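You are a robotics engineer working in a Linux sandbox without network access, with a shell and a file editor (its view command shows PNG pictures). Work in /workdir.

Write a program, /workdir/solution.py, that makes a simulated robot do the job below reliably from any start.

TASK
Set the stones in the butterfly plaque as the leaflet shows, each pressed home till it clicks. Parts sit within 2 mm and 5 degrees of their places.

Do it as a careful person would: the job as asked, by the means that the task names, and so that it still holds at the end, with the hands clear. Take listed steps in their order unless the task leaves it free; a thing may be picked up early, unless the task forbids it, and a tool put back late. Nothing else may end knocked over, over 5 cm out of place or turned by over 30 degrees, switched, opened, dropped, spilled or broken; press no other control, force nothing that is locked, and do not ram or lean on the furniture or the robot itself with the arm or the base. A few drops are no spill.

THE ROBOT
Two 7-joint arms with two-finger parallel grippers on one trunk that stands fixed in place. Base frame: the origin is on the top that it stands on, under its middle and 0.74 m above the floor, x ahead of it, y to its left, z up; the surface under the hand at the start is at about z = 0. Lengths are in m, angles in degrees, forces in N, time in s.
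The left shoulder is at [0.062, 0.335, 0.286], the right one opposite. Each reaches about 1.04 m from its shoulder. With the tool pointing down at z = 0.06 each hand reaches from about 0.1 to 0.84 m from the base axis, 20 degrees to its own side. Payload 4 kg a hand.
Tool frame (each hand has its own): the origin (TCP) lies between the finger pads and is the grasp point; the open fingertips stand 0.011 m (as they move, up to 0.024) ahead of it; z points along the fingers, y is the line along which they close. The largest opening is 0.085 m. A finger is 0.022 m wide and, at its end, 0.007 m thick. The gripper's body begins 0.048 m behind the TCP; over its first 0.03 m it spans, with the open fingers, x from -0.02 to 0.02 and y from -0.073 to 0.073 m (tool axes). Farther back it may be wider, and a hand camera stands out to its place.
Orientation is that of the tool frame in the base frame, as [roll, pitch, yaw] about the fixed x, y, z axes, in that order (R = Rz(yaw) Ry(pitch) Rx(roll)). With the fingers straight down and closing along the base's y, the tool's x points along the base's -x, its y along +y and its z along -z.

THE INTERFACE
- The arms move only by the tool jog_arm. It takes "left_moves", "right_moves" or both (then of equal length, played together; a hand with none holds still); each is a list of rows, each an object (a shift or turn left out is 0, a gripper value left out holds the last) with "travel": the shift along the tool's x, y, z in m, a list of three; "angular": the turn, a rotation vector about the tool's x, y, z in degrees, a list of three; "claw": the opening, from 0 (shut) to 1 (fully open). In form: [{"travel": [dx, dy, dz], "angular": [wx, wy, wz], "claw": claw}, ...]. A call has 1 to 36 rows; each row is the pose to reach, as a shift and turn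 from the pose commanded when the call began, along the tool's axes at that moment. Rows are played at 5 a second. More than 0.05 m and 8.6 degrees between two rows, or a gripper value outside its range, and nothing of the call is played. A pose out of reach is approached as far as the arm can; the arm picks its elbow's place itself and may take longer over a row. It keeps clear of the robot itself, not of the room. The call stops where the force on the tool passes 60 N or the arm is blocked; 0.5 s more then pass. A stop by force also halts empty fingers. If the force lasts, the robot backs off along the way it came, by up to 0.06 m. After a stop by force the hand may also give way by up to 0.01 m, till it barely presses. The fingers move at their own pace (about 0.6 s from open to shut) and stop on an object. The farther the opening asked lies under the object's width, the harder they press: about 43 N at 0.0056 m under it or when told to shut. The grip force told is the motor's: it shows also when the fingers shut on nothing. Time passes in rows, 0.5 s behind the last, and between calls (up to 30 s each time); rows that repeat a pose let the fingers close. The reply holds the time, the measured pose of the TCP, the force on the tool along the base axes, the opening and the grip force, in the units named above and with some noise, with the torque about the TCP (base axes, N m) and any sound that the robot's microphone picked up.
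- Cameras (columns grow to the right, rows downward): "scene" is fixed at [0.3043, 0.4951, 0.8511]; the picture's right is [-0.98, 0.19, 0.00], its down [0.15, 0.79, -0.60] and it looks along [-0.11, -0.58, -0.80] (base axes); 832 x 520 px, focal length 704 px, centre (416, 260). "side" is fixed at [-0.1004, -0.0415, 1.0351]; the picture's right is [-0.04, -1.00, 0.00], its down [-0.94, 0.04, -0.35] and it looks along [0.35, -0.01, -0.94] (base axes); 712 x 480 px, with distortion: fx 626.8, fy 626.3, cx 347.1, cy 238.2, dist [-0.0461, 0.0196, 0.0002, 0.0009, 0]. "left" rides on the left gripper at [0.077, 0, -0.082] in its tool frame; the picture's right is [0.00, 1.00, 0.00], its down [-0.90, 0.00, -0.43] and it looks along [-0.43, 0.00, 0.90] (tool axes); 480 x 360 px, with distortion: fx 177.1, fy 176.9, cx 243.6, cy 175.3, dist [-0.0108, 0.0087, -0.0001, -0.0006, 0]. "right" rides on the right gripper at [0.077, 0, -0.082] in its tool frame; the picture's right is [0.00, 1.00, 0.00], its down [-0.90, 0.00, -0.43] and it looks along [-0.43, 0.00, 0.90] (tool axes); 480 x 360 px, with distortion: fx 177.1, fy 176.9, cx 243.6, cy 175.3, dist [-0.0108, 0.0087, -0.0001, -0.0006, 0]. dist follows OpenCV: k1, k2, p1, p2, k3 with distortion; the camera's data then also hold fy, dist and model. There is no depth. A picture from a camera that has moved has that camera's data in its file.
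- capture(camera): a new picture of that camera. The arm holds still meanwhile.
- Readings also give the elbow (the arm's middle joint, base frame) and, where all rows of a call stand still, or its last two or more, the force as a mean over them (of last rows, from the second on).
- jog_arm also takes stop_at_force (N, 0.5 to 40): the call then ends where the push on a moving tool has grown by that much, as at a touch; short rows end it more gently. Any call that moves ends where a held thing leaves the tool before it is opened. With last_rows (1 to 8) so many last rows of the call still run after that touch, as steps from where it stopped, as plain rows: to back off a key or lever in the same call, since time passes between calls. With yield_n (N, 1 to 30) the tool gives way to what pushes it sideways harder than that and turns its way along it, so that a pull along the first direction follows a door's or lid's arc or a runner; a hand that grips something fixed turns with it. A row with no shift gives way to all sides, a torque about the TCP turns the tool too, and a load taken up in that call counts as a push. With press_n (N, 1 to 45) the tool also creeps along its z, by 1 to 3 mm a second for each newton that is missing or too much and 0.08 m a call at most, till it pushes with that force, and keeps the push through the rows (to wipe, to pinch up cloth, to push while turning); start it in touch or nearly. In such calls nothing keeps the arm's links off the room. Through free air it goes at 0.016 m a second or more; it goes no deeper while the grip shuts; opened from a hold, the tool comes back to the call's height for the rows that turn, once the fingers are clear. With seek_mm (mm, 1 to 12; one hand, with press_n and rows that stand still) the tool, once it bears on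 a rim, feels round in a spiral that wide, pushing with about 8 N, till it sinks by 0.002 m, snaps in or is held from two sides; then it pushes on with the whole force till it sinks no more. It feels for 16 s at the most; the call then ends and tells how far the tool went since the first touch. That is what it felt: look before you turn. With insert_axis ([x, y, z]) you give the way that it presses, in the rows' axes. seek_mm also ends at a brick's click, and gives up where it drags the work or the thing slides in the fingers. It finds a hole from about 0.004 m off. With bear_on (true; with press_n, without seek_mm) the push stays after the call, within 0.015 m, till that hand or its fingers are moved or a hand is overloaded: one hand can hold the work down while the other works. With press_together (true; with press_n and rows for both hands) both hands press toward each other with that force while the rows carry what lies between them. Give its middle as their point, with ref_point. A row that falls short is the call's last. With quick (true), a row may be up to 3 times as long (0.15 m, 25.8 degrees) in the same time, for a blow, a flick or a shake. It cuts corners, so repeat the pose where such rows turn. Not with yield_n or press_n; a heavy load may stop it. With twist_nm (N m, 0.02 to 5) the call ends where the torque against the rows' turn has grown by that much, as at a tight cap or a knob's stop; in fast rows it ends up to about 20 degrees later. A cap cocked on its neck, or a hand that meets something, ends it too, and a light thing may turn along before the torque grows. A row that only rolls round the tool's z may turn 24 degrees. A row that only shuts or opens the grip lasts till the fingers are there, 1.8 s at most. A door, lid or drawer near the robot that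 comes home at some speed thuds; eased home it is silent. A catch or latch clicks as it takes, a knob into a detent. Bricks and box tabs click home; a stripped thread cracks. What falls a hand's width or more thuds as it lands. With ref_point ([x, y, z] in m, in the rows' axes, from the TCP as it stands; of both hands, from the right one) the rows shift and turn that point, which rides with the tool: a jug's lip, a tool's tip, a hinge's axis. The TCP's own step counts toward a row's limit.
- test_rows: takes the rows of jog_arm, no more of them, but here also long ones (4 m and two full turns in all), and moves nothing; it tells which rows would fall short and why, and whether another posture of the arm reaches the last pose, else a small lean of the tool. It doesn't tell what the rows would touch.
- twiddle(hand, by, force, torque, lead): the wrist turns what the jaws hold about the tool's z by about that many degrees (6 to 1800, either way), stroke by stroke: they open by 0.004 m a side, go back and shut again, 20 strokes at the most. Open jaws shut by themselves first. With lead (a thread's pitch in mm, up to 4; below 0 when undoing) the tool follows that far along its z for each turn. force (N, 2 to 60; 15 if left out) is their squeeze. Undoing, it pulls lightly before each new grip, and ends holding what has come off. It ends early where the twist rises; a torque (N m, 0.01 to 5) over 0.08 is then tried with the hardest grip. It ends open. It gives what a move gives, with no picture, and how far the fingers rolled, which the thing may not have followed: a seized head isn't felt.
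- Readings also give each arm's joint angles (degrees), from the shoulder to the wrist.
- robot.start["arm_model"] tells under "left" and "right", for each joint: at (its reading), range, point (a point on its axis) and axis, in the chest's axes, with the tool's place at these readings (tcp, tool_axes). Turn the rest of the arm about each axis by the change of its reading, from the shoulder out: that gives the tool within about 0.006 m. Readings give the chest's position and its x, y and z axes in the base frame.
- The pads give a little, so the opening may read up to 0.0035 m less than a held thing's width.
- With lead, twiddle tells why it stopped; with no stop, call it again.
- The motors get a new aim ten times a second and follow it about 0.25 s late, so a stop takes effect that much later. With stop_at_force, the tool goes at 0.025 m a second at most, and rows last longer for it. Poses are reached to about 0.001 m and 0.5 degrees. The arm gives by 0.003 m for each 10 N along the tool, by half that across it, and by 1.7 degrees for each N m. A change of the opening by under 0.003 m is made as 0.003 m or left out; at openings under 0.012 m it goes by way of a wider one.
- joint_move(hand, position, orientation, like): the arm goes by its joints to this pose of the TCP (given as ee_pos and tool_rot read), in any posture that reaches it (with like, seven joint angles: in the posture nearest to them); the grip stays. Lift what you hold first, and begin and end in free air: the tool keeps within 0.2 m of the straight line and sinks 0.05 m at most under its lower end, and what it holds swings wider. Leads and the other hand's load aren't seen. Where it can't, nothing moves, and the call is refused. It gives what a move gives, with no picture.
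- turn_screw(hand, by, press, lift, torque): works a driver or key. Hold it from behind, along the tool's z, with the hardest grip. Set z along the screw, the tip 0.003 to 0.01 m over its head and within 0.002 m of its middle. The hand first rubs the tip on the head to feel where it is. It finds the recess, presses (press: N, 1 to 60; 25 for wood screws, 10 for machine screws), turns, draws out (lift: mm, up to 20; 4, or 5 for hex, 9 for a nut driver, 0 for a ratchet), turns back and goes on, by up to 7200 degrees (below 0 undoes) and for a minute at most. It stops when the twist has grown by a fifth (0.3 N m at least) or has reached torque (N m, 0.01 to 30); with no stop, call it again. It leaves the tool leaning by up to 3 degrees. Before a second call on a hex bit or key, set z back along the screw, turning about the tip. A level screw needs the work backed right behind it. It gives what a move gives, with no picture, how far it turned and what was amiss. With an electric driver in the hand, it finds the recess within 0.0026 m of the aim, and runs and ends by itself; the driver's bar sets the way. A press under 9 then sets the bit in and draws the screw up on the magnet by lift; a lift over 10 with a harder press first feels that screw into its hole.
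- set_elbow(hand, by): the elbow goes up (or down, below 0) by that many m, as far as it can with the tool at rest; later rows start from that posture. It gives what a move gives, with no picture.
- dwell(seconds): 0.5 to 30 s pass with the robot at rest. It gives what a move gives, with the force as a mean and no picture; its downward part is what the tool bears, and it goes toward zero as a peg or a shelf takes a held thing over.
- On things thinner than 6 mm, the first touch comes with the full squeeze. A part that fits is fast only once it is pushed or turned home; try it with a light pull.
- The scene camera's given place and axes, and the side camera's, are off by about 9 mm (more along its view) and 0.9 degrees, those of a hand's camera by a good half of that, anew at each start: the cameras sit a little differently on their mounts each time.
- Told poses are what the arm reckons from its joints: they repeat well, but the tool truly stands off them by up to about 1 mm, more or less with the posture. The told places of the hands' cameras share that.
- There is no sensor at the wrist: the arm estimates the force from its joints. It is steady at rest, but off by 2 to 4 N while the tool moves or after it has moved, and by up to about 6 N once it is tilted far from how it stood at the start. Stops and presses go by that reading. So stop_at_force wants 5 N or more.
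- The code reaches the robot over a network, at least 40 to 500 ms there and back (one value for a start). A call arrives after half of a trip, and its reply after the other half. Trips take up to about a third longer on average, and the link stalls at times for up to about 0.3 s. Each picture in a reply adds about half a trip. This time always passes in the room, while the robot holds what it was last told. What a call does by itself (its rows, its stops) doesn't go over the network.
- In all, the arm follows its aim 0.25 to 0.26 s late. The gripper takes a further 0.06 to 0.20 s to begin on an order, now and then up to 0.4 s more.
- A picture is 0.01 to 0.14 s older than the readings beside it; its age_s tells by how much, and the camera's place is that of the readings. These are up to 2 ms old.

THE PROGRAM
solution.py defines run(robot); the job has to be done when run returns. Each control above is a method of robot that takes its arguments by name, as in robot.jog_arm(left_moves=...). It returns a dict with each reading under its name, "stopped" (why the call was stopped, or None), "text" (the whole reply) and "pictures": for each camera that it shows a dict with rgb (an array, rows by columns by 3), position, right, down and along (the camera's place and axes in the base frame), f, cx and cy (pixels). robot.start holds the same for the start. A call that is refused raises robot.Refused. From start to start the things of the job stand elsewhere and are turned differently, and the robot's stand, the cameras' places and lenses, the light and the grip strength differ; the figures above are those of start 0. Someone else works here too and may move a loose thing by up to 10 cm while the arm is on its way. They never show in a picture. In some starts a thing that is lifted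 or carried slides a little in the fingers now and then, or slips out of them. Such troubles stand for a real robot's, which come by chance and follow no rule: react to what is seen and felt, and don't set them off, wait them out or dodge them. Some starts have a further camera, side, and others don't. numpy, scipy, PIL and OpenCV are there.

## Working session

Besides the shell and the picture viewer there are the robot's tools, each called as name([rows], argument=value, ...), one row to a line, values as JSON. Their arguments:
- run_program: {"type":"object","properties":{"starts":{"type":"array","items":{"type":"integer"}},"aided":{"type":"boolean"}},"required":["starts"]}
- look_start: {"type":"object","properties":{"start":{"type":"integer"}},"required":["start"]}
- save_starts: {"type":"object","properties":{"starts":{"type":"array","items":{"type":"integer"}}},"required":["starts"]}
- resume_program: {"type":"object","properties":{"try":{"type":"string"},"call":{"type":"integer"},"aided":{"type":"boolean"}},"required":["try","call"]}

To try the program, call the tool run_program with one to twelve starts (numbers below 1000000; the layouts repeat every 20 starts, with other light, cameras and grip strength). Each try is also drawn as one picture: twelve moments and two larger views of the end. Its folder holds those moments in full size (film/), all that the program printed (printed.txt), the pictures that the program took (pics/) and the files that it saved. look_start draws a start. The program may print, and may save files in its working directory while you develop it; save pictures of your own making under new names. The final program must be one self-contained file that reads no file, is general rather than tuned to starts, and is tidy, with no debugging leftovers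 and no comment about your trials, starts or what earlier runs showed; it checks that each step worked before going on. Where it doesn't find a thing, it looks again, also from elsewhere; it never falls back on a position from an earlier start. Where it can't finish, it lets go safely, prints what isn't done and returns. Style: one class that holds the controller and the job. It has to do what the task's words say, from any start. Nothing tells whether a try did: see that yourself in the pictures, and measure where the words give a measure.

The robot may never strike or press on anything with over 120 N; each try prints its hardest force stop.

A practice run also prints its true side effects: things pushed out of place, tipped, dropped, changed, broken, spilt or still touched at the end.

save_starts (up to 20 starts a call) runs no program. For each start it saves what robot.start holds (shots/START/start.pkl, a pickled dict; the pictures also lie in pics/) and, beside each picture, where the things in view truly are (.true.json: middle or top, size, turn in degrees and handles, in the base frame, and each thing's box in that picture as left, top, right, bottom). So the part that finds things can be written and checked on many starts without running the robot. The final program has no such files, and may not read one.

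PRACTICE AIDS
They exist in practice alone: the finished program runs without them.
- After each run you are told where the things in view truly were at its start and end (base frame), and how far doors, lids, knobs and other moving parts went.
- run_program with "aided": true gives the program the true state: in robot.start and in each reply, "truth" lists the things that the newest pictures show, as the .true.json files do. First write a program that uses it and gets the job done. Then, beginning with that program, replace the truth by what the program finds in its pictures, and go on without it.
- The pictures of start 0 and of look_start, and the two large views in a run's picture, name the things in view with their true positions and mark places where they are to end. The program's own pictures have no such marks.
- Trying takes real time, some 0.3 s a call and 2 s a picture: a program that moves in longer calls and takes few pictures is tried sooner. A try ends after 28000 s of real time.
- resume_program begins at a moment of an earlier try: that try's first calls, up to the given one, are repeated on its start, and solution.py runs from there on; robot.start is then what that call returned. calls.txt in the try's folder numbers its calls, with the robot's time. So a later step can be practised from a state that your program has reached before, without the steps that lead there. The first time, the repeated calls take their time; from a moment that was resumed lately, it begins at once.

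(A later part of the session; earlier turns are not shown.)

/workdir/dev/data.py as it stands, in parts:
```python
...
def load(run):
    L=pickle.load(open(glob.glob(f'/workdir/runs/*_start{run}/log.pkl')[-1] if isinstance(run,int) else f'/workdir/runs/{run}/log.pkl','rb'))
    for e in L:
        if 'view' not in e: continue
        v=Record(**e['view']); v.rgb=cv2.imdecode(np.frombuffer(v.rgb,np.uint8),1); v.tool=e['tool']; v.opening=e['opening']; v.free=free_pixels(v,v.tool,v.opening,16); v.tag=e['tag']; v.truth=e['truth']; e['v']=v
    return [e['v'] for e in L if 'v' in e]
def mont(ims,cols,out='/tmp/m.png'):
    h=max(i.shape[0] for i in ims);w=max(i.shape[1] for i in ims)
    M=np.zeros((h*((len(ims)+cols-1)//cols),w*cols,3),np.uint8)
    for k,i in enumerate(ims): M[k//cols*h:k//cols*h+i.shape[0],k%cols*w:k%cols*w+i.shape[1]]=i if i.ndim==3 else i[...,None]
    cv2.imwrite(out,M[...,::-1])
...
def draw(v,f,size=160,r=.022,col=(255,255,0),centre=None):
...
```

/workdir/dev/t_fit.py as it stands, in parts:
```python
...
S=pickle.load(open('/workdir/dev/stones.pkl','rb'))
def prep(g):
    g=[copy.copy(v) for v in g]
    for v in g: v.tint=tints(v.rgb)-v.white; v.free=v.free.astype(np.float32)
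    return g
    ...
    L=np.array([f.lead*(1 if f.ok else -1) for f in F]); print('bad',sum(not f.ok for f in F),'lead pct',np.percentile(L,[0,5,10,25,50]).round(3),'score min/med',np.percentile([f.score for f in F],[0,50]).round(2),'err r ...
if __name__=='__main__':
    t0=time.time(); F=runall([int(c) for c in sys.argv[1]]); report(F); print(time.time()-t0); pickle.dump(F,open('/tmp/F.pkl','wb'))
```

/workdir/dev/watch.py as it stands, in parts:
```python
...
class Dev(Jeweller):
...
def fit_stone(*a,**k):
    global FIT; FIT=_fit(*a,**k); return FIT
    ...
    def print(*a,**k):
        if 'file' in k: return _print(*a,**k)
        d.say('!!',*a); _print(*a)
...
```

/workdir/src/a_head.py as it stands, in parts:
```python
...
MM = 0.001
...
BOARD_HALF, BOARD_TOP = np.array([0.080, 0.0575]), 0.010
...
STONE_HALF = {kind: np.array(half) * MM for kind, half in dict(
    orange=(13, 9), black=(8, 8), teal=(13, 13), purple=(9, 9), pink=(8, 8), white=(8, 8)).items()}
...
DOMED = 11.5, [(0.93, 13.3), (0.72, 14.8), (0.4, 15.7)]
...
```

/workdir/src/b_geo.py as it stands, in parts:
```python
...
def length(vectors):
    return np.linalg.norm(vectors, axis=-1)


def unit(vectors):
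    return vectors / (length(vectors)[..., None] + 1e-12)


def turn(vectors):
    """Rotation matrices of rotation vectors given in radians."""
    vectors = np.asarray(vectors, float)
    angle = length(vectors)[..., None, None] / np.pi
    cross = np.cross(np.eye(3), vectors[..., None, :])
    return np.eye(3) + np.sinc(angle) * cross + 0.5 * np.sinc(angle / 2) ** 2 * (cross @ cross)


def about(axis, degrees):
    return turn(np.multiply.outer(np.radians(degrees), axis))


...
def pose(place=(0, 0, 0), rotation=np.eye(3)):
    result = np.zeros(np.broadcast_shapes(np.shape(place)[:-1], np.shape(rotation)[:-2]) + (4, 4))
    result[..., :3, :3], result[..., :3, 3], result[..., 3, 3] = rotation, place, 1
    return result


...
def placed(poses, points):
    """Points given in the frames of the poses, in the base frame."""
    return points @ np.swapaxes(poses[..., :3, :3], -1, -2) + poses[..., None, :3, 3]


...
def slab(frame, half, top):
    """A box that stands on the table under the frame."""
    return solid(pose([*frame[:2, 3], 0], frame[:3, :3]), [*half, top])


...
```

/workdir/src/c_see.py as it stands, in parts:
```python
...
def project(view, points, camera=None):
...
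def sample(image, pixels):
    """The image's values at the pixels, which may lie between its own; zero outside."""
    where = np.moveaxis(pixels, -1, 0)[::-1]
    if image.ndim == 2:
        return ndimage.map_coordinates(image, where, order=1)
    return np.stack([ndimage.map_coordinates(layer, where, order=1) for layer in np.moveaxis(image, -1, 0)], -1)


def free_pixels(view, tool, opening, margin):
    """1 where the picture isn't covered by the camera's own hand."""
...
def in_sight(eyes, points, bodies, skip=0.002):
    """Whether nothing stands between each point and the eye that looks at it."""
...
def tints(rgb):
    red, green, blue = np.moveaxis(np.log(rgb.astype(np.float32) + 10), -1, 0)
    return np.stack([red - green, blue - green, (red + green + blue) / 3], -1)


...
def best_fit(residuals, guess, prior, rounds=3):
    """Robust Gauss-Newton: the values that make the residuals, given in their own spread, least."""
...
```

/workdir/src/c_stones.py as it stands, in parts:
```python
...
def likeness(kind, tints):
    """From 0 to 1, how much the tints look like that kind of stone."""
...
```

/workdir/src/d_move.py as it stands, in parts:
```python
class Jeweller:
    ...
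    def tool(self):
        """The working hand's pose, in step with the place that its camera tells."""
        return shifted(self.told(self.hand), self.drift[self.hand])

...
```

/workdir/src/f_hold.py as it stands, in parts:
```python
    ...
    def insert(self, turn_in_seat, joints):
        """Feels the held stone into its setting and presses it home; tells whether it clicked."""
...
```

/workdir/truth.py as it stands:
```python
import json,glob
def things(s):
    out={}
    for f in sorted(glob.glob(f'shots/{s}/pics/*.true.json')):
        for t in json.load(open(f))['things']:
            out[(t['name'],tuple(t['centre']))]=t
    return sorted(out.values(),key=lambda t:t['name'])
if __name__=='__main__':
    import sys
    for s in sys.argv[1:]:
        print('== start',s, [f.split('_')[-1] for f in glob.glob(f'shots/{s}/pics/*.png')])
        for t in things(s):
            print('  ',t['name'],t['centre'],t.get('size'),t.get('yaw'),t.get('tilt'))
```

```bash
cd /workdir && grep -E -B1 '!!|STOP' runs/010_start31/log.txt | cut -c1-260; grep -E 'survey|measure black' runs/010_start31/log.txt | cut -c1-250; echo; cut -c1-200 runs/010_start23/log.txt | head -60
```

```text
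 150  267.6   located [ 0.3 -0.7  0. ] score 0.08 TRUE bla err [-0.4  0.3  0. ] tilt 0 opening 15.5
 151  267.6 STOP joint_move stopped (right hand): the held thing left the tool; the commanded pose is now the measured one
 151  276.5 !! Step 3: the right arm was stopped on its way
--
 225  411.1 measure white pics 62-65 right [ 228.3 -169.3   18.5] tilt 0 score 0.34 lead 0.13 TRUE whi err [-0.7  0.7  0.5] tilt 0
 225  411.1 !! Step 3: no black stone is in sight
--
 269  485.7 measure black pics 83-85 right [ 235.7 -162.1   19. ] tilt 0 score 0.02 lead 0.02 TRUE whi err [6.7 7.9 1. ] tilt 0
 269  485.7 !! Step 3: the black stone is not where it was seen
--
 316  565.6 measure black pics 103-105 right [288.3 230.3  19. ] tilt 0 score 0.09 lead 0.00 TRUE whi err [ 4.3 10.3  1. ] tilt 0
 316  565.6 !! Step 3: the black stone is not where it was seen
--
 371  659.6   located [ 0.  -0.7  0. ] score 0.44 TRUE bla err [0.5 0.5 1. ] tilt 135 opening 0.0
 371  659.6 !! Step 3: the fingers did not close on the black stone
--
 559  987.2   located [-0.3  0.   0. ] score 0.58 TRUE tea err [-0.7  0.6  0. ] tilt 0 opening 25.6
 560  987.2 STOP joint_move stopped (right hand): the held thing left the tool; the commanded pose is now the measured one
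 560  991.9 !! Step 5: the right arm was stopped on its way
--
 753 1328.3   located [0.3 0.  0. ] score 0.39 TRUE pin err [ 0.9 -0.8  0.5] tilt 0 opening 16.0
 754 1328.3 STOP joint_move stopped (left hand): the held thing left the tool; the commanded pose is now the measured one
 754 1330.8 !! Step 8: the left arm was stopped on its way
--
 973 1713.1   let go at [226.5 -27.2  56.7] lean -0 tilt 0 opening 16.0
 979 1725.5 !! All the stones are set.
  65  123.7 survey False 2 boards te(279,272)1.0 te(286,-130)1.0 pu(234,-240)1.0 pu(342,248)1.0 pi(335,-136)1.0 pi(326,208)1.0 or(350,-215)0.9 or(218,215)1.0 bl(236,291)0.8 wh(284,219)0.8 wh(226,-171)0.9
 143  257.6 measure black pics 34-37 right [233.3 297.9  18. ] tilt 0 score 0.30 lead 0.15 TRUE bla err [-0.7  0.9  0. ] tilt 0
 195  346.0 survey True 2 boards te(282,-129)1.0 te(278,272)1.0 pu(340,248)1.0 pu(232,-239)1.0 pi(334,-136)1.0 pi(325,208)1.0 bl(236,-165)0.8 wh(288,227)0.8 wh(222,-170)0.6
 262  463.2 survey True 2 boards te(277,272)1.0 te(283,-130)1.0 pu(241,-226)0.8 pu(231,-240)1.0 pi(334,-136)1.0 pi(325,209)1.0 bl(235,-162)0.9 wh(224,-174)0.7 wh(283,223)0.8
 269  485.7 measure black pics 83-85 right [ 235.7 -162.1   19. ] tilt 0 score 0.02 lead 0.02 TRUE whi err [6.7 7.9 1. ] tilt 0
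 308  543.7 survey True 2 boards te(277,272)1.0 te(284,-132)1.0 pu(340,249)1.0 pu(232,-239)1.0 pi(333,-136)1.0 pi(325,209)1.0 bl(288,230)0.9 wh(281,214)0.7 wh(221,-170)0.6
 316  565.6 measure black pics 103-105 right [288.3 230.3  19. ] tilt 0 score 0.09 lead 0.00 TRUE whi err [ 4.3 10.3  1. ] tilt 0
 354  617.2 survey True 2 boards te(277,274)1.0 te(284,-132)1.0 pu(340,249)1.0 pu(232,-240)1.0 pi(325,209)1.0 pi(334,-136)1.0 bl(433,7)0.9 wh(223,-173)0.7 wh(279,216)0.7
 362  643.4 measure black pics 123-125 right [430.5   8.2   9. ] tilt 135 score 0.55 lead 0.22 TRUE bla err [0.5 1.2 1. ] tilt 135
 419  735.7 survey True 2 boards te(277,272)1.0 te(283,-130)1.0 pu(340,249)1.0 pu(231,-242)1.0 pi(325,208)1.0 pi(334,-136)1.0 bl(442,-7)0.9 wh(222,-173)0.6 wh(283,222)0.8
 433  773.6 measure black pics 144-148 right [441.   -6.8   8.2] tilt 90 score 0.36 lead 0.11 TRUE bla err [0.  1.2 0.2] tilt 90
 457  813.6 measure black pics 150-153 right [236.2 230.7  18.6] tilt 90 score 0.44 lead 0.11 TRUE bla err [0.2 1.7 0.6] tilt 90
 485  877.7 measure black pics 155-158 right [ 303.4 -190.    18.4] tilt 0 score 0.35 lead 0.13 TRUE bla err [0.4 0.  0.4] tilt 0
 601 1048.7 survey True 2 boards te(288,-95)1.0 pu(340,249)1.0 pu(231,-241)1.0 pi(325,206)1.0 pi(334,-136)1.0 wh(287,226)0.9 wh(224,-173)0.6
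 793 1383.2 survey True 2 boards pi(335,155)1.0 pi(335,-137)1.0 wh(281,212)0.7 wh(227,-171)0.9

  28   63.2 cal right [-2.9  5.3  5.3  3.7  0.9 -9.5] plaque [230.9  28.6] 0.0 leaflet [395.5  97.9]
  48  106.5 cal left [ -2.   -1.1  -4.8   0.3 -14.9  -9.1] plaque [231.8  30.7] -0.3 leaflet [395.5  97.9]
  70  147.2 survey False 2 boards te(313,186)1.0 te(222,-182)1.0 pu(123,-227)1.0 pu(229,249)1.0 pi(310,-190)0.9 pi(132,248)1.0 or(135,304)1.0 or(286,-267)1.0 bl(266,219)0.9 wh(232,286)0.5 wh(196,-106)
  93  199.0 measure orange pics 23-29 left [132.9 301.6   8.8] tilt 0 score 0.42 lead 0.03 TRUE ora err [0.9 0.6 0.9] tilt 0 dyaw -3
  93  199.0 pick right head -15 lean -30 slope 0 alpha -30 w 21.8 gap 8 u -6.0 v 3.0 cost 4.95
 105  229.5   descend [ 0.3 -0.6  0.2] [-0.6 -0.6  0.1] None
 106  229.5 STOP jog_arm stopped in row 1 (right hand): the held thing left the tool; the commanded pose is now the measured one
 106  231.0   located [-0.3 -2.3  0. ] score 0.52 TRUE ora err [ 0.6 -1.7  0.9] tilt 0 dyaw -3 opening 0.0
 106  231.0 !! Step 1: the fingers did not close on the orange stone
 148  290.4 survey True 2 boards te(311,182)1.0 te(220,-187)1.0 pu(124,-229)1.0 pu(229,247)1.0 pi(309,-193)1.0 pi(130,245)1.0 or(113,297)1.0 or(288,-270)1.0 bl(265,217)1.0 wh(195,-109)0.9 wh(228,285)0
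 157  327.9 measure orange pics 48-50 right [110.  299.3   8. ] tilt 0 score 0.60 lead 0.24 TRUE ora err [-0.  -0.7  0. ] tilt 0 dyaw 2
 157  327.9 !! Step 1: the fingers can't get at the orange stone
 195  395.5 survey True 2 boards te(311,185)1.0 te(220,-186)1.0 pu(228,241)1.0 pu(124,-230)1.0 pi(309,-193)1.0 pi(130,244)1.0 or(286,-270)1.0 or(113,297)1.0 bl(264,208)0.9 wh(228,285)0.9 wh(195,-109)0
 203  430.9 measure orange pics 68-70 right [109.8 299.1   8.3] tilt 0 score 0.58 lead 0.35 TRUE ora err [-0.2 -0.9  0.3] tilt 0 dyaw 4
 203  430.9 !! Step 1: the fingers can't get at the orange stone
 245  506.2 survey True 2 boards te(309,185)1.0 te(221,-185)1.0 pu(124,-229)1.0 pu(229,243)1.0 pi(130,243)1.0 pi(309,-194)1.0 or(113,297)1.0 or(286,-270)1.0 bl(265,216)0.9 wh(195,-109)0.9 wh(228,285)0
 254  550.1 measure orange pics 88-90 right [ 287.6 -268.5    7.5] tilt 180 score 0.71 lead 0.20 TRUE ora err [-0.4 -1.5 -0.5] tilt 180
 254  550.1 pick right head -83 lean 60 slope -0 alpha -120 w 26.0 gap 8 u 8.0 v 1.5 cost 4.88
 259  560.9   descend [-0.8 -0.1  0.3] [-0.2  0.8 -1.9] None
 261  563.6   located [0.3 0.  0. ] score 0.62 TRUE ora err [-0.1 -1.5 -0.5] tilt 180 opening 26.0
 264  573.4   descend [-0.5 -0.1 -0.2] [-0.2 -0.1 -0.2] None
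 264  573.4   let go at [ 178.4 -137.4   37.8] lean -22 tilt 98 opening 26.0
 282  608.0 measure orange pics 92-94 left [ 172.4 -148.1   18.5] tilt 90 score 0.88 lead 0.30 TRUE ora err [ 0.4  0.9 -0.5] tilt 90
 282  608.0 pick left head -122 lean -7 slope 0 alpha 82 w 26.0 gap 8 u 2.0 v 3.0 cost 1.95
 287  616.8   descend [ 0.6 -0.  -0.2] [0.7 0.2 1.5] None
 289  619.4   located [ 0.7 -0.3  0. ] score 0.65 TRUE ora err [ 1.1  0.6 -0.5] tilt 90 opening 25.3
 294  632.4   descend [-0.8 -0.4  0.2] [0.8 1.6 5. ] None
 294  632.4   let go at [ 361.5 -217.    23.4] lean 60 tilt 23 opening 25.3
 313  673.5 measure orange pics 96-98 left [ 367.8 -225.8    7.7] tilt 0 score 0.75 lead 0.37 TRUE ora err [ 0.8  1.2 -0.3] tilt 0 dyaw -1
 313  673.5 pick left head -166 lean 0 slope 0 alpha 0 w 18.0 gap 8 u 0.0 v 2.5 cost 0.33
 319  686.6   descend [-0.1 -0.2 -0.5] [-0.9  0.7  1. ] None
 321  689.3   located [0.7 0.  0. ] score 0.54 TRUE ora err [ 1.5  1.2 -0.3] tilt 0 dyaw -1 opening 18.0
 324  693.1   aim pic 100 head -180 seat moved [ 0.1  1.9 -0.3] share 0.99 n 181 in hand [ 0.8 -0.   0. ] score 0.14 TRUE ora err [ 2.2  0.9 -0.1] tilt 0 dyaw 0
 326  697.5   touch 1.3 [ 0.7 -0.5] [0.5 0.8 2.2]
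 332  702.1    heard: snap
 333  704.3   press True 7/-0.1 14/-0.2 19/-0.2 27/-0.3 32/-0.4 36/-1.4 4/-1.3 [0.1 1.3 3.8]
 333  704.3   let go at [241.   29.9  55.5] lean 0 tilt 0 opening 18.0
 359  746.7 measure orange pics 101-107 left [111.  300.7   8.5] tilt 0 score 0.41 lead 0.05 TRUE ora err [1.  0.7 0.5] tilt 0 dyaw 1
 359  746.7 pick right head -30 lean -30 slope 0 alpha -30 w 20.0 gap 8 u 2.0 v 0.0 cost 6.12
 368  770.3 STOP jog_arm stopped in row 3 (right hand): the arm was blocked (arm near the robot's body); the commanded pose is now the measured one
 368  771.8   located [-1.3 -1.7  0. ] score 0.57 TRUE ora err [-0.3 -0.9  0.5] tilt 0 dyaw 1 opening 28.5
 368  771.8 !! Step 2: the right hand did not arrive
 417  848.9 survey True 2 boards te(310,184)1.0 te(220,-184)1.0 pu(124,-230)1.0 pu(228,244)1.0 pi(310,-193)1.0 pi(130,245)1.0 or(112,297)1.0 bl(264,208)0.9 wh(195,-109)0.9 wh(228,284)0.9
 425  877.5 measure orange pics 126-128 right [109.6 299.4   8. ] tilt 0 score 0.58 lead 0.35 TRUE ora err [-0.4 -0.6  0. ] tilt 0 dyaw 4
 425  877.5 !! Step 2: the fingers can't get at the orange stone
 463  935.2 survey True 2 boards te(310,183)1.0 te(220,-185)1.0 pu(228,245)1.0 pu(123,-230)1.0 pi(129,245)1.0 pi(310,-194)1.0 or(113,297)1.0 bl(265,220)1.0 wh(195,-109)0.9 wh(228,286)0.9
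 474  968.1 measure orange pics 146-148 right [109.9 299.2   8.3] tilt 0 score 0.62 lead 0.25 TRUE ora err [-0.1 -0.8  0.3] tilt 0 dyaw -1
 474  968.1 !! Step 2: the fingers can't get at the orange stone
 513 1037.3 survey True 2 boards te(311,185)1.0 te(218,-186)1.0 pu(123,-229)1.0 pu(229,246)1.0 pi(310,-193)1.0 pi(130,245)1.0 or(113,297)1.0 bl(265,215)0.9 wh(195,-109)0.9 wh(228,286)0.9
 525 1075.6 measure orange pics 166-168 right [109.7 299.4   8.2] tilt 0 score 0.59 lead 0.19 TRUE ora err [-0.3 -0.6  0.2] tilt 0 dyaw 5
 525 1075.6 !! Step 2: the fingers can't get at the orange stone
 562 1132.6 survey True 2 boards te(312,186)1.0 te(220,-186)1.0 pu(123,-230)1.0 pu(229,245)1.0 pi(310,-193)1.0 pi(130,244)1.0 or(112,296)1.0 bl(265,217)0.9 wh(195,-109)0.9 wh(227,284)0.9
 572 1165.6 measure orange pics 186-188 right [109.7 299.3   7.8] tilt 0 score 0.64 lead 0.30 TRUE ora err [-0.3 -0.7 -0.2] tilt 0 dyaw -1
 572 1165.6 !! Step 2: the fingers can't get at the orange stone
 611 1223.8 survey True 2 boards te(310,184)1.0 te(221,-186)1.0 pu(228,245)1.0 pu(123,-230)1.0 pi(130,245)1.0 pi(310,-193)1.0 or(112,297)0.9 bl(264,215)0.9 wh(195,-109)0.9 wh(228,284)0.9
 622 1259.6 measure orange pics 206-208 right [109.5 299.3   8. ] tilt 0 score 0.60 lead 0.27 TRUE ora err [-0.5 -0.7  0. ] tilt 0 dyaw 3
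 622 1259.6 !! Step 2: the fingers can't get at the orange stone
 663 1337.8 survey True 2 boards te(311,184)1.0 te(220,-185)1.0 pu(228,245)1.0 pu(123,-230)1.0 pi(298,-184)0.4 pi(310,-194)1.0 or(113,297)1.0 bl(262,209)0.9 wh(196,-109)0.9 wh(228,284)0.9
 673 1371.0 measure orange pics 226-228 right [109.7 299.4   7.7] tilt 0 score 0.60 lead 0.35 TRUE ora err [-0.3 -0.6 -0.3] tilt 0 dyaw 4
 673 1371.0 !! Step 2: the fingers can't get at the orange stone
```

```bash
cd /workdir && grep -A4 -E 'measure black pics (34|123|144|150)' runs/010_start31/log.txt | cut -c1-170; grep -h -E 'touch' runs/010_start*/log.txt | awk '{printf "%s ",$4}'; echo; grep -h 'aim pic' runs/010_start31/log.txt | cut -c13-170; sed -n 149,152p runs/010_start31/calls.txt | cut -c1-400; cat > /tmp/o.py <<'E'
import sys; sys.path.insert(0,'/workdir')
from truth import things
import numpy as np
for s in range(20):
    T=things(s); o=[]
    for t in T:
        if t['name'].endswith(' stone'):
            c=np.array(t['centre']); d=np.hypot(c[0]-.062,abs(c[1])-.335)
            if d<.125: o.append('%s d%.0f t%d z%.0f'%(t['name'][:2],d*1e3,t.get('tilt',0),c[2]*1e3))
    if o: print(s,o)
E
python3 /tmp/o.py
```

```text
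 143  257.6 measure black pics 34-37 right [233.3 297.9  18. ] tilt 0 score 0.30 lead 0.15 TRUE bla err [-0.7  0.9  0. ] tilt 0
 143  257.6 pick right head 8 lean 0 slope 0 alpha 0 w 16.0 gap 8 u -0.0 v 2.5 cost 0.04
 148  265.4   descend [ 0.8 -0.4 -0.5] [2.  0.9 1.4] None
 150  267.6   located [ 0.3 -0.7  0. ] score 0.08 TRUE bla err [-0.4  0.3  0. ] tilt 0 opening 15.5
 151  267.6 STOP joint_move stopped (right hand): the held thing left the tool; the commanded pose is now the measured one
--
 362  643.4 measure black pics 123-125 right [430.5   8.2   9. ] tilt 135 score 0.55 lead 0.22 TRUE bla err [0.5 1.2 1. ] tilt 135
 362  643.4 pick right head -69 lean 38 slope -11 alpha -98 w 16.0 gap 8 u 8.0 v 1.5 cost 4.75
 370  658.4   descend [-0.1  0.4  1. ] [ 1.6 -0.7  1.3] None
 371  659.6   located [ 0.  -0.7  0. ] score 0.44 TRUE bla err [0.5 0.5 1. ] tilt 135 opening 0.0
 371  659.6 !! Step 3: the fingers did not close on the black stone
--
 433  773.6 measure black pics 144-148 right [441.   -6.8   8.2] tilt 90 score 0.36 lead 0.11 TRUE bla err [0.  1.2 0.2] tilt 90
 433  773.6 pick right head 180 lean -15 slope 0 alpha 75 w 18.5 gap 8 u 6.0 v 1.5 cost 8.41
 439  784.5   descend [0.2 0.2 0.1] [-0.1  2.2  1.3] None
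 441  786.6   located [ 0.3 -1.3  0. ] score 0.15 TRUE bla err [ 0.4 -0.1  0.2] tilt 90 opening 18.1
 444  793.6   descend [ 0.3 -0.7 -0.2] [0.9 1.  0.8] None
--
 457  813.6 measure black pics 150-153 right [236.2 230.7  18.6] tilt 90 score 0.44 lead 0.11 TRUE bla err [0.2 1.7 0.6] tilt 90
 457  813.6 pick right head 135 lean -7 slope 0 alpha 82 w 16.0 gap 8 u 2.0 v 3.0 cost 2.35
 463  828.0   descend [ 0.1 -0.4  0. ] [0.8 1.2 2.5] None
 465  830.4   located [-0.3  0.7  0. ] score 0.14 TRUE bla err [-0.1  2.4  0.6] tilt 90 opening 16.0
 468  837.9   descend [0.6 0.2 0.7] [1.3 1.  0.9] None
1.3 1.9 2.5 0.8 1.5 1.4 1.1 1.5 2.3 2.1 1.1 1.6 1.7 1.9 5.1 5.3 2.0 1.6 1.5 1.4 2.4 2.7 2.2 1.1 2.2 
  aim pic 27 head 180 seat moved [ 0.4 -1.   0. ] share 0.99 n 180 in hand [0. 0. 0.] score 0.06 TRUE ora err [ 2.3 -0.7  0.4] tilt 0 dyaw 4
  aim pic 33 head 0 seat moved [-2.6  1.1 -0. ] share 1.00 n 177 in hand [-0.7 -0.   0. ] score 0.12 TRUE ora err [1.4 0.8 0.8] tilt 0 dyaw -2
  aim pic 160 head 180 seat moved [-0.3 -0.5  0.2] share 1.00 n 207 in hand [0. 0. 0.] score 0.07 TRUE bla err [0.7 0.9 0.2] tilt 0
  aim pic 165 head -120 seat moved [ 0.2  0.  -0.1] share 0.99 n 157 in hand [-0. -0.  0.] score 0.32 TRUE tea err [-0.   1.4  0.7] tilt 0
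  aim pic 199 head 105 seat moved [ 1.1 -2.4  0.2] share 1.00 n 138 in hand [0.7 0.  0. ] score 0.22 TRUE tea err [ 1.  -0.9  0.9] tilt 1
  aim pic 204 head -90 seat moved [-0.3  0.3 -0.3] share 0.99 n 147 in hand [-0.2 -0.   0. ] score 0.32 TRUE pur err [ 0.8 -1.2  0.6] tilt 0 dyaw 0
  aim pic 213 head 90 seat moved [ 1.  -0.6 -0.1] share 0.99 n 145 in hand [ 1.3  0.  -0. ] score 0.22 TRUE pur err [ 0.9 -0.7  1.3] tilt 0 dyaw -0
  aim pic 249 head -120 seat moved [ 0.1 -0.8  0. ] share 1.00 n 97 in hand [0.3 0.  0. ] score 0.17 TRUE pin err [1.  0.3 1.2] tilt 0
  aim pic 255 head 119 seat moved [ 0.2 -0.3  0. ] share 1.00 n 99 in hand [ 0.3 -0.  -0. ] score 0.11 TRUE pin err [ 1.4 -1.   1.5] tilt 0
  aim pic 261 head -46 seat moved [-1.6  1.5  0.2] share 1.00 n 144 in hand [ 0.2  0.  -0. ] score 0.12 TRUE whi err [-0.2  1.   0.7] tilt 0
  aim pic 267 head 45 seat moved [ 1.2 -1.4 -0.4] share 0.99 n 135 in hand [ 0. -0.  0.] score 0.14 TRUE whi err [ 0.2 -1.6  1.3] tilt 0
149 266.4 s jog_arm
150 267.6 s jog_arm
151 276.5 s joint_move
152 277.5 s jog_arm
0 ['pu d94 t90 z9', 'te d113 t0 z18']
3 ['or d78 t0 z8', 'pi d112 t0 z8', 'pu d124 t0 z8']
8 ['pu d74 t0 z8']
16 ['pi d106 t180 z8', 'wh d122 t0 z18']
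18 ['pi d121 t90 z8']
```

```bash
cd /workdir && cat >> dev/data.py <<'E'
def loadrun(name):
    L=pickle.load(open(f'/workdir/runs/{name}/log.pkl','rb')); V=[]
    for e in L:
        v=Record(**e['view']); v.png=v.rgb; del v.rgb
        for k in e:
            if k!='view': setattr(v,k,e[k])
        V.append(v)
    return V
def full(v):
    v=Record(**vars(v)); v.rgb=cv2.imdecode(np.frombuffer(v.png,np.uint8),1); v.tint=tints(v.rgb)-v.white; v.free=free_pixels(v,v.tool,v.opening,5); return v
E
cat > /tmp/v.py <<'E'
exec(open('/workdir/dev/data.py').read())
V=loadrun('010_start25'); A=[full(v) for v in V if v.tag[0]=='aim']; ims=[]
for v in [A[i] for i in (0,2,3,5,7,9)]:
    st=Record(**v.held); st.pose=v.tool@np.linalg.inv(st.grip); ims.append(draw(v,st,200,.025))
    w=Record(**vars(v)); w.rgb=(v.rgb*(.4+.6*v.free[...,None])).astype(np.uint8); ims.append(draw(w,st,200,.025))
V=loadrun('010_start23'); 
mont(ims[::2]+ims[1::2],6,'/tmp/a.png'); a=cv2.imread('/tmp/a.png'); b=np.hstack([full(V[i]).rgb[...,::-1] for i in (30,108)]+[np.zeros((360,240,3),np.uint8)]); cv2.imwrite('/tmp/m.png',np.vstack([a,b]))
E
python3 /tmp/v.py
```

```text
(no output)
```

View /tmp/m.png

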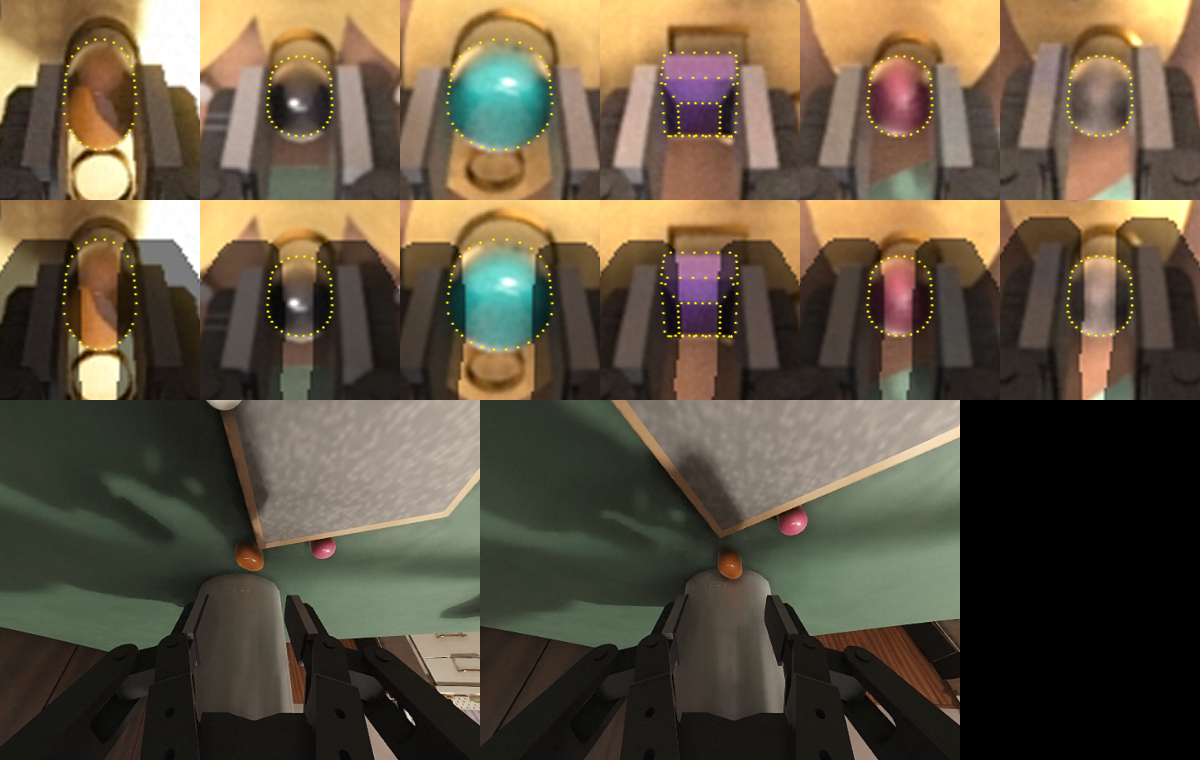

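```bash
cd /workdir && export OMP_NUM_THREADS=1 OPENBLAS_NUM_THREADS=1
cat > dev/mk_oval.py <<'E'
exec(open('/workdir/dev/t_fit.py').read().split("if __name__")[0])
import re
F=pickle.load(open('/tmp/F.pkl','rb')); O=[]
for i,f in enumerate(F):
    if f.kind=='orange' and f.tilt<5: O.append((str(S[i][0]),f.pose,S[i][1]['yaw']+90,prep(S[i][2]),[slab(b,BOARD_HALF,BOARD_TOP) for b in S[i][3]]))
del S
for run in sorted(glob.glob('/workdir/runs/01[0-9]_start*/log.txt')):
    name=run.split('/')[-2]; V=loadrun(name); k=0
    for l in open(run):
        m=re.search(r'measure orange pics (\d+)-(\d+) \w+ \[(.*?)\] tilt 0 .*TRUE ora.*dyaw',l)
        if m and k<4:
            g=[full(v) for v in V[int(m[1]):int(m[2])+1]]; c=np.array(m[3].split(),float)*MM; k+=1
            t=min((t for t in g[-1].truth if t['name'].startswith('orange')),key=lambda t:length(c-t['centre'])); B=[slab(b,BOARD_HALF,BOARD_TOP) for b in g[-1].boards]
            O.append((name,fit_stone('orange',c,g,B).pose,t['yaw']+90,g,B))
for o in O:
    for v in o[3]: v.tint=v.tint.astype(np.float16); v.free=v.free.astype(np.uint8); v.png=v.truth=None
pickle.dump(O,open('/workdir/dev/ovals.pkl','wb')); print(len(O))
E
python3 dev/mk_oval.py
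cat > dev/t_oval.py <<'E'
exec(open('/workdir/dev/data.py').read())
O=pickle.load(open('/workdir/dev/ovals.pkl','rb'))
for o in O:
    for v in o[3]: v.tint=v.tint.astype(np.float32); v.free=v.free.astype(np.float32)
def yaw(P): return np.degrees(np.arctan2(P[1,0],P[0,0]))
def dy(a,b): return (a-b+90)%180-90
def dense():
    ring=about(Z,np.arange(0,360,3))[:,:2,0]; wall,crown=DOMED
    sh,h=np.array([(1-.06,0),(1,.8),(1,wall)]+crown+[(0,16)]).T
    return np.dstack([sh[:,None,None]*ring*STONE_HALF['orange'],np.repeat(h[:,None]*MM-.008,len(ring),1)]).reshape(-1,3)
C=dense(); W=about(Z,np.arange(0,360,7.5))[:,:2,0]
def trace(P,views,layer,B,spread=.15,pb=.3,rounds=(2.,1.5,1.),sig=3):
    """shared yaw, per-view pixel shift"""
    n=len(views); val=np.zeros(1+3*n); prior=np.r_[.2,[1.5,1.5,pb]*n]; ims=[layer(v) for v in views]
    def pix(val,i,pts): return project(views[i],placed(P@pose(rotation=turn(val[0]*Z)),pts))+val[1+3*i:3+3*i]
    for rad in rounds:
        E=[]
        for i,v in enumerate(views):
            p=pix(val,i,C); idx=(p@W.T).argmax(0); nxt=p[np.roll(idx,-1)]
            # resample hull evenly
            hull=cv2.convexHull(p.astype(np.float32),returnPoints=False)[:,0]; a,b=hull,np.roll(hull,-1); L=length(p[b]-p[a]); cum=np.r_[0,np.cumsum(L)]
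            t=np.arange(0,cum[-1],1.); k=np.searchsorted(cum,t,'right')-1; f=((t-cum[k])/L[k])[:,None]; pts=C[a[k]]*(1-f)+C[b[k]]*f; q=pix(val,i,pts)
            nr=unit(p[b[k]]-p[a[k]])@[[0,1],[-1,0]]; nr*=np.sign(((q-q.mean(0))*nr).sum(1))[:,None]
            st=np.arange(-rad-2,rad+2.1,.25); lines=q[:,None]+st[:,None]*nr[:,None]
            fall=-ndimage.gaussian_filter1d(sample(ims[i],lines),sig,order=1)[:,7:-7]; pk=1+fall[:,1:-1].argmax(1); be,to,af=np.take_along_axis(fall,pk[:,None]+[-1,0,1],1).T
            off=st[pk+7]+.125*(be-af)/np.minimum(be-2*to+af,-1e-9)
            ok=(sample(v.free,lines).min(1)>.99)&(to>=np.maximum(be,af))&(to>.25*np.median(to))&in_sight(v.camera[:3,3],placed(P,pts),B)
            E.append((pts[ok],(q+off[:,None]*nr)[ok],nr[ok]))
        res=lambda val:np.concatenate([((pix(val,i,e[0])-e[1])*e[2]).sum(1)+val[3+3*i] for i,e in enumerate(E)])/(spread*rad*2)
        val=best_fit(res,val,prior)
    return yaw(P)+np.degrees(val[0])
def steep(v,P): return np.degrees(np.arccos(unit(v.camera[:3,3]-P[:3,3])[2]))
LAY=dict(rb_log=lambda v:v.tint[...,0]-v.tint[...,1], rg_log=lambda v:v.tint[...,0], b_log=lambda v:-v.tint[...,1],
 rb=lambda v:v.rgb[...,0].astype(np.float32)-v.rgb[...,2], rg=lambda v:v.rgb[...,0].astype(np.float32)-v.rgb[...,1], like=lambda v:likeness('orange',v.tint).astype(np.float32))
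if __name__=='__main__':
    e=np.array([dy(yaw(P),y) for n,P,y,g,B in O]); print('base    ',e.round(0),'rms %.1f'%e.std())
    print('steep',[int(steep(g[0],P)) for n,P,y,g,B in O])
    for nm,l in LAY.items():
        for sel in ('first','all'):
            e=np.array([dy(trace(P,g[:1] if sel=='first' else g[:4],l,B),y) for n,P,y,g,B in O]); print('%-6s %-5s'%(nm,sel),e.round(0).astype(int),'rms %.1f'%np.sqrt((e**2).mean()))
E
python3 dev/t_oval.py
```

```text
17
base     [ -0.  -3. -12.  -0.   1.   1.  -1.   2.  -2.  -3.   2.   5.  -0.   0.   6.   3.  -2.] rms 3.8
steep [12, 9, 14, 19, 18, 10, 12, 15, 7, 16, 20, 20, 13, 10, 11, 11, 13]
rb_log first [ 4  2 -7  7  7  0 -5  2  1  9  5 10  1  2  4  2 -4] rms 5.3
rb_log all   [ 2 -3 -6  5 -1  3 -1  3  2  8  4  5  0  3  1  3  0] rms 3.6
rg_log first [ 5  1 -7  6 -1 -2  2  2  1  6  6 12  5  4  9  8 -6] rms 5.8
rg_log all   [ 1  0 -7  0 -1  1  1  2  2  5  5  8 -2  3  4  5  3] rms 3.7
b_log  first [  5   0 -11  -4   3   5  -6   3   0   8   2   2 -12   1   2  -7  -3] rms 5.6
b_log  all   [ 0 -2 -8  2 -1  6 -2  3  2  4  0  4  1  4  2  0 -2] rms 3.4
rb     first [-1 -2 -5  1 -1  1 -1 -1  0  3  6  8  2  1  3  5 -4] rms 3.4
rb     all   [-1 -2 -2 -1  0  1  0 -1  1  1  1  1 -1  0  1  4  1] rms 1.3
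rg     first [-1 -1 -2  1 -3  0 -1 -1  1  5  8  9  3  1  2  5 -4] rms 3.9
rg     all   [-1 -2 -2 -1 -1  0  0 -1  1  1  1  2 -2  0  2  4  1] rms 1.6
like   first [  6   2 -10   6   1  -1  -3  -5   2   4   4   5   2   1  10  -2  -6] rms 4.9
like   all   [ 5  2 -9  4  0  0 -1 -2  3  4  3  5 -2  1  7  2 -3] rms 3.8
```

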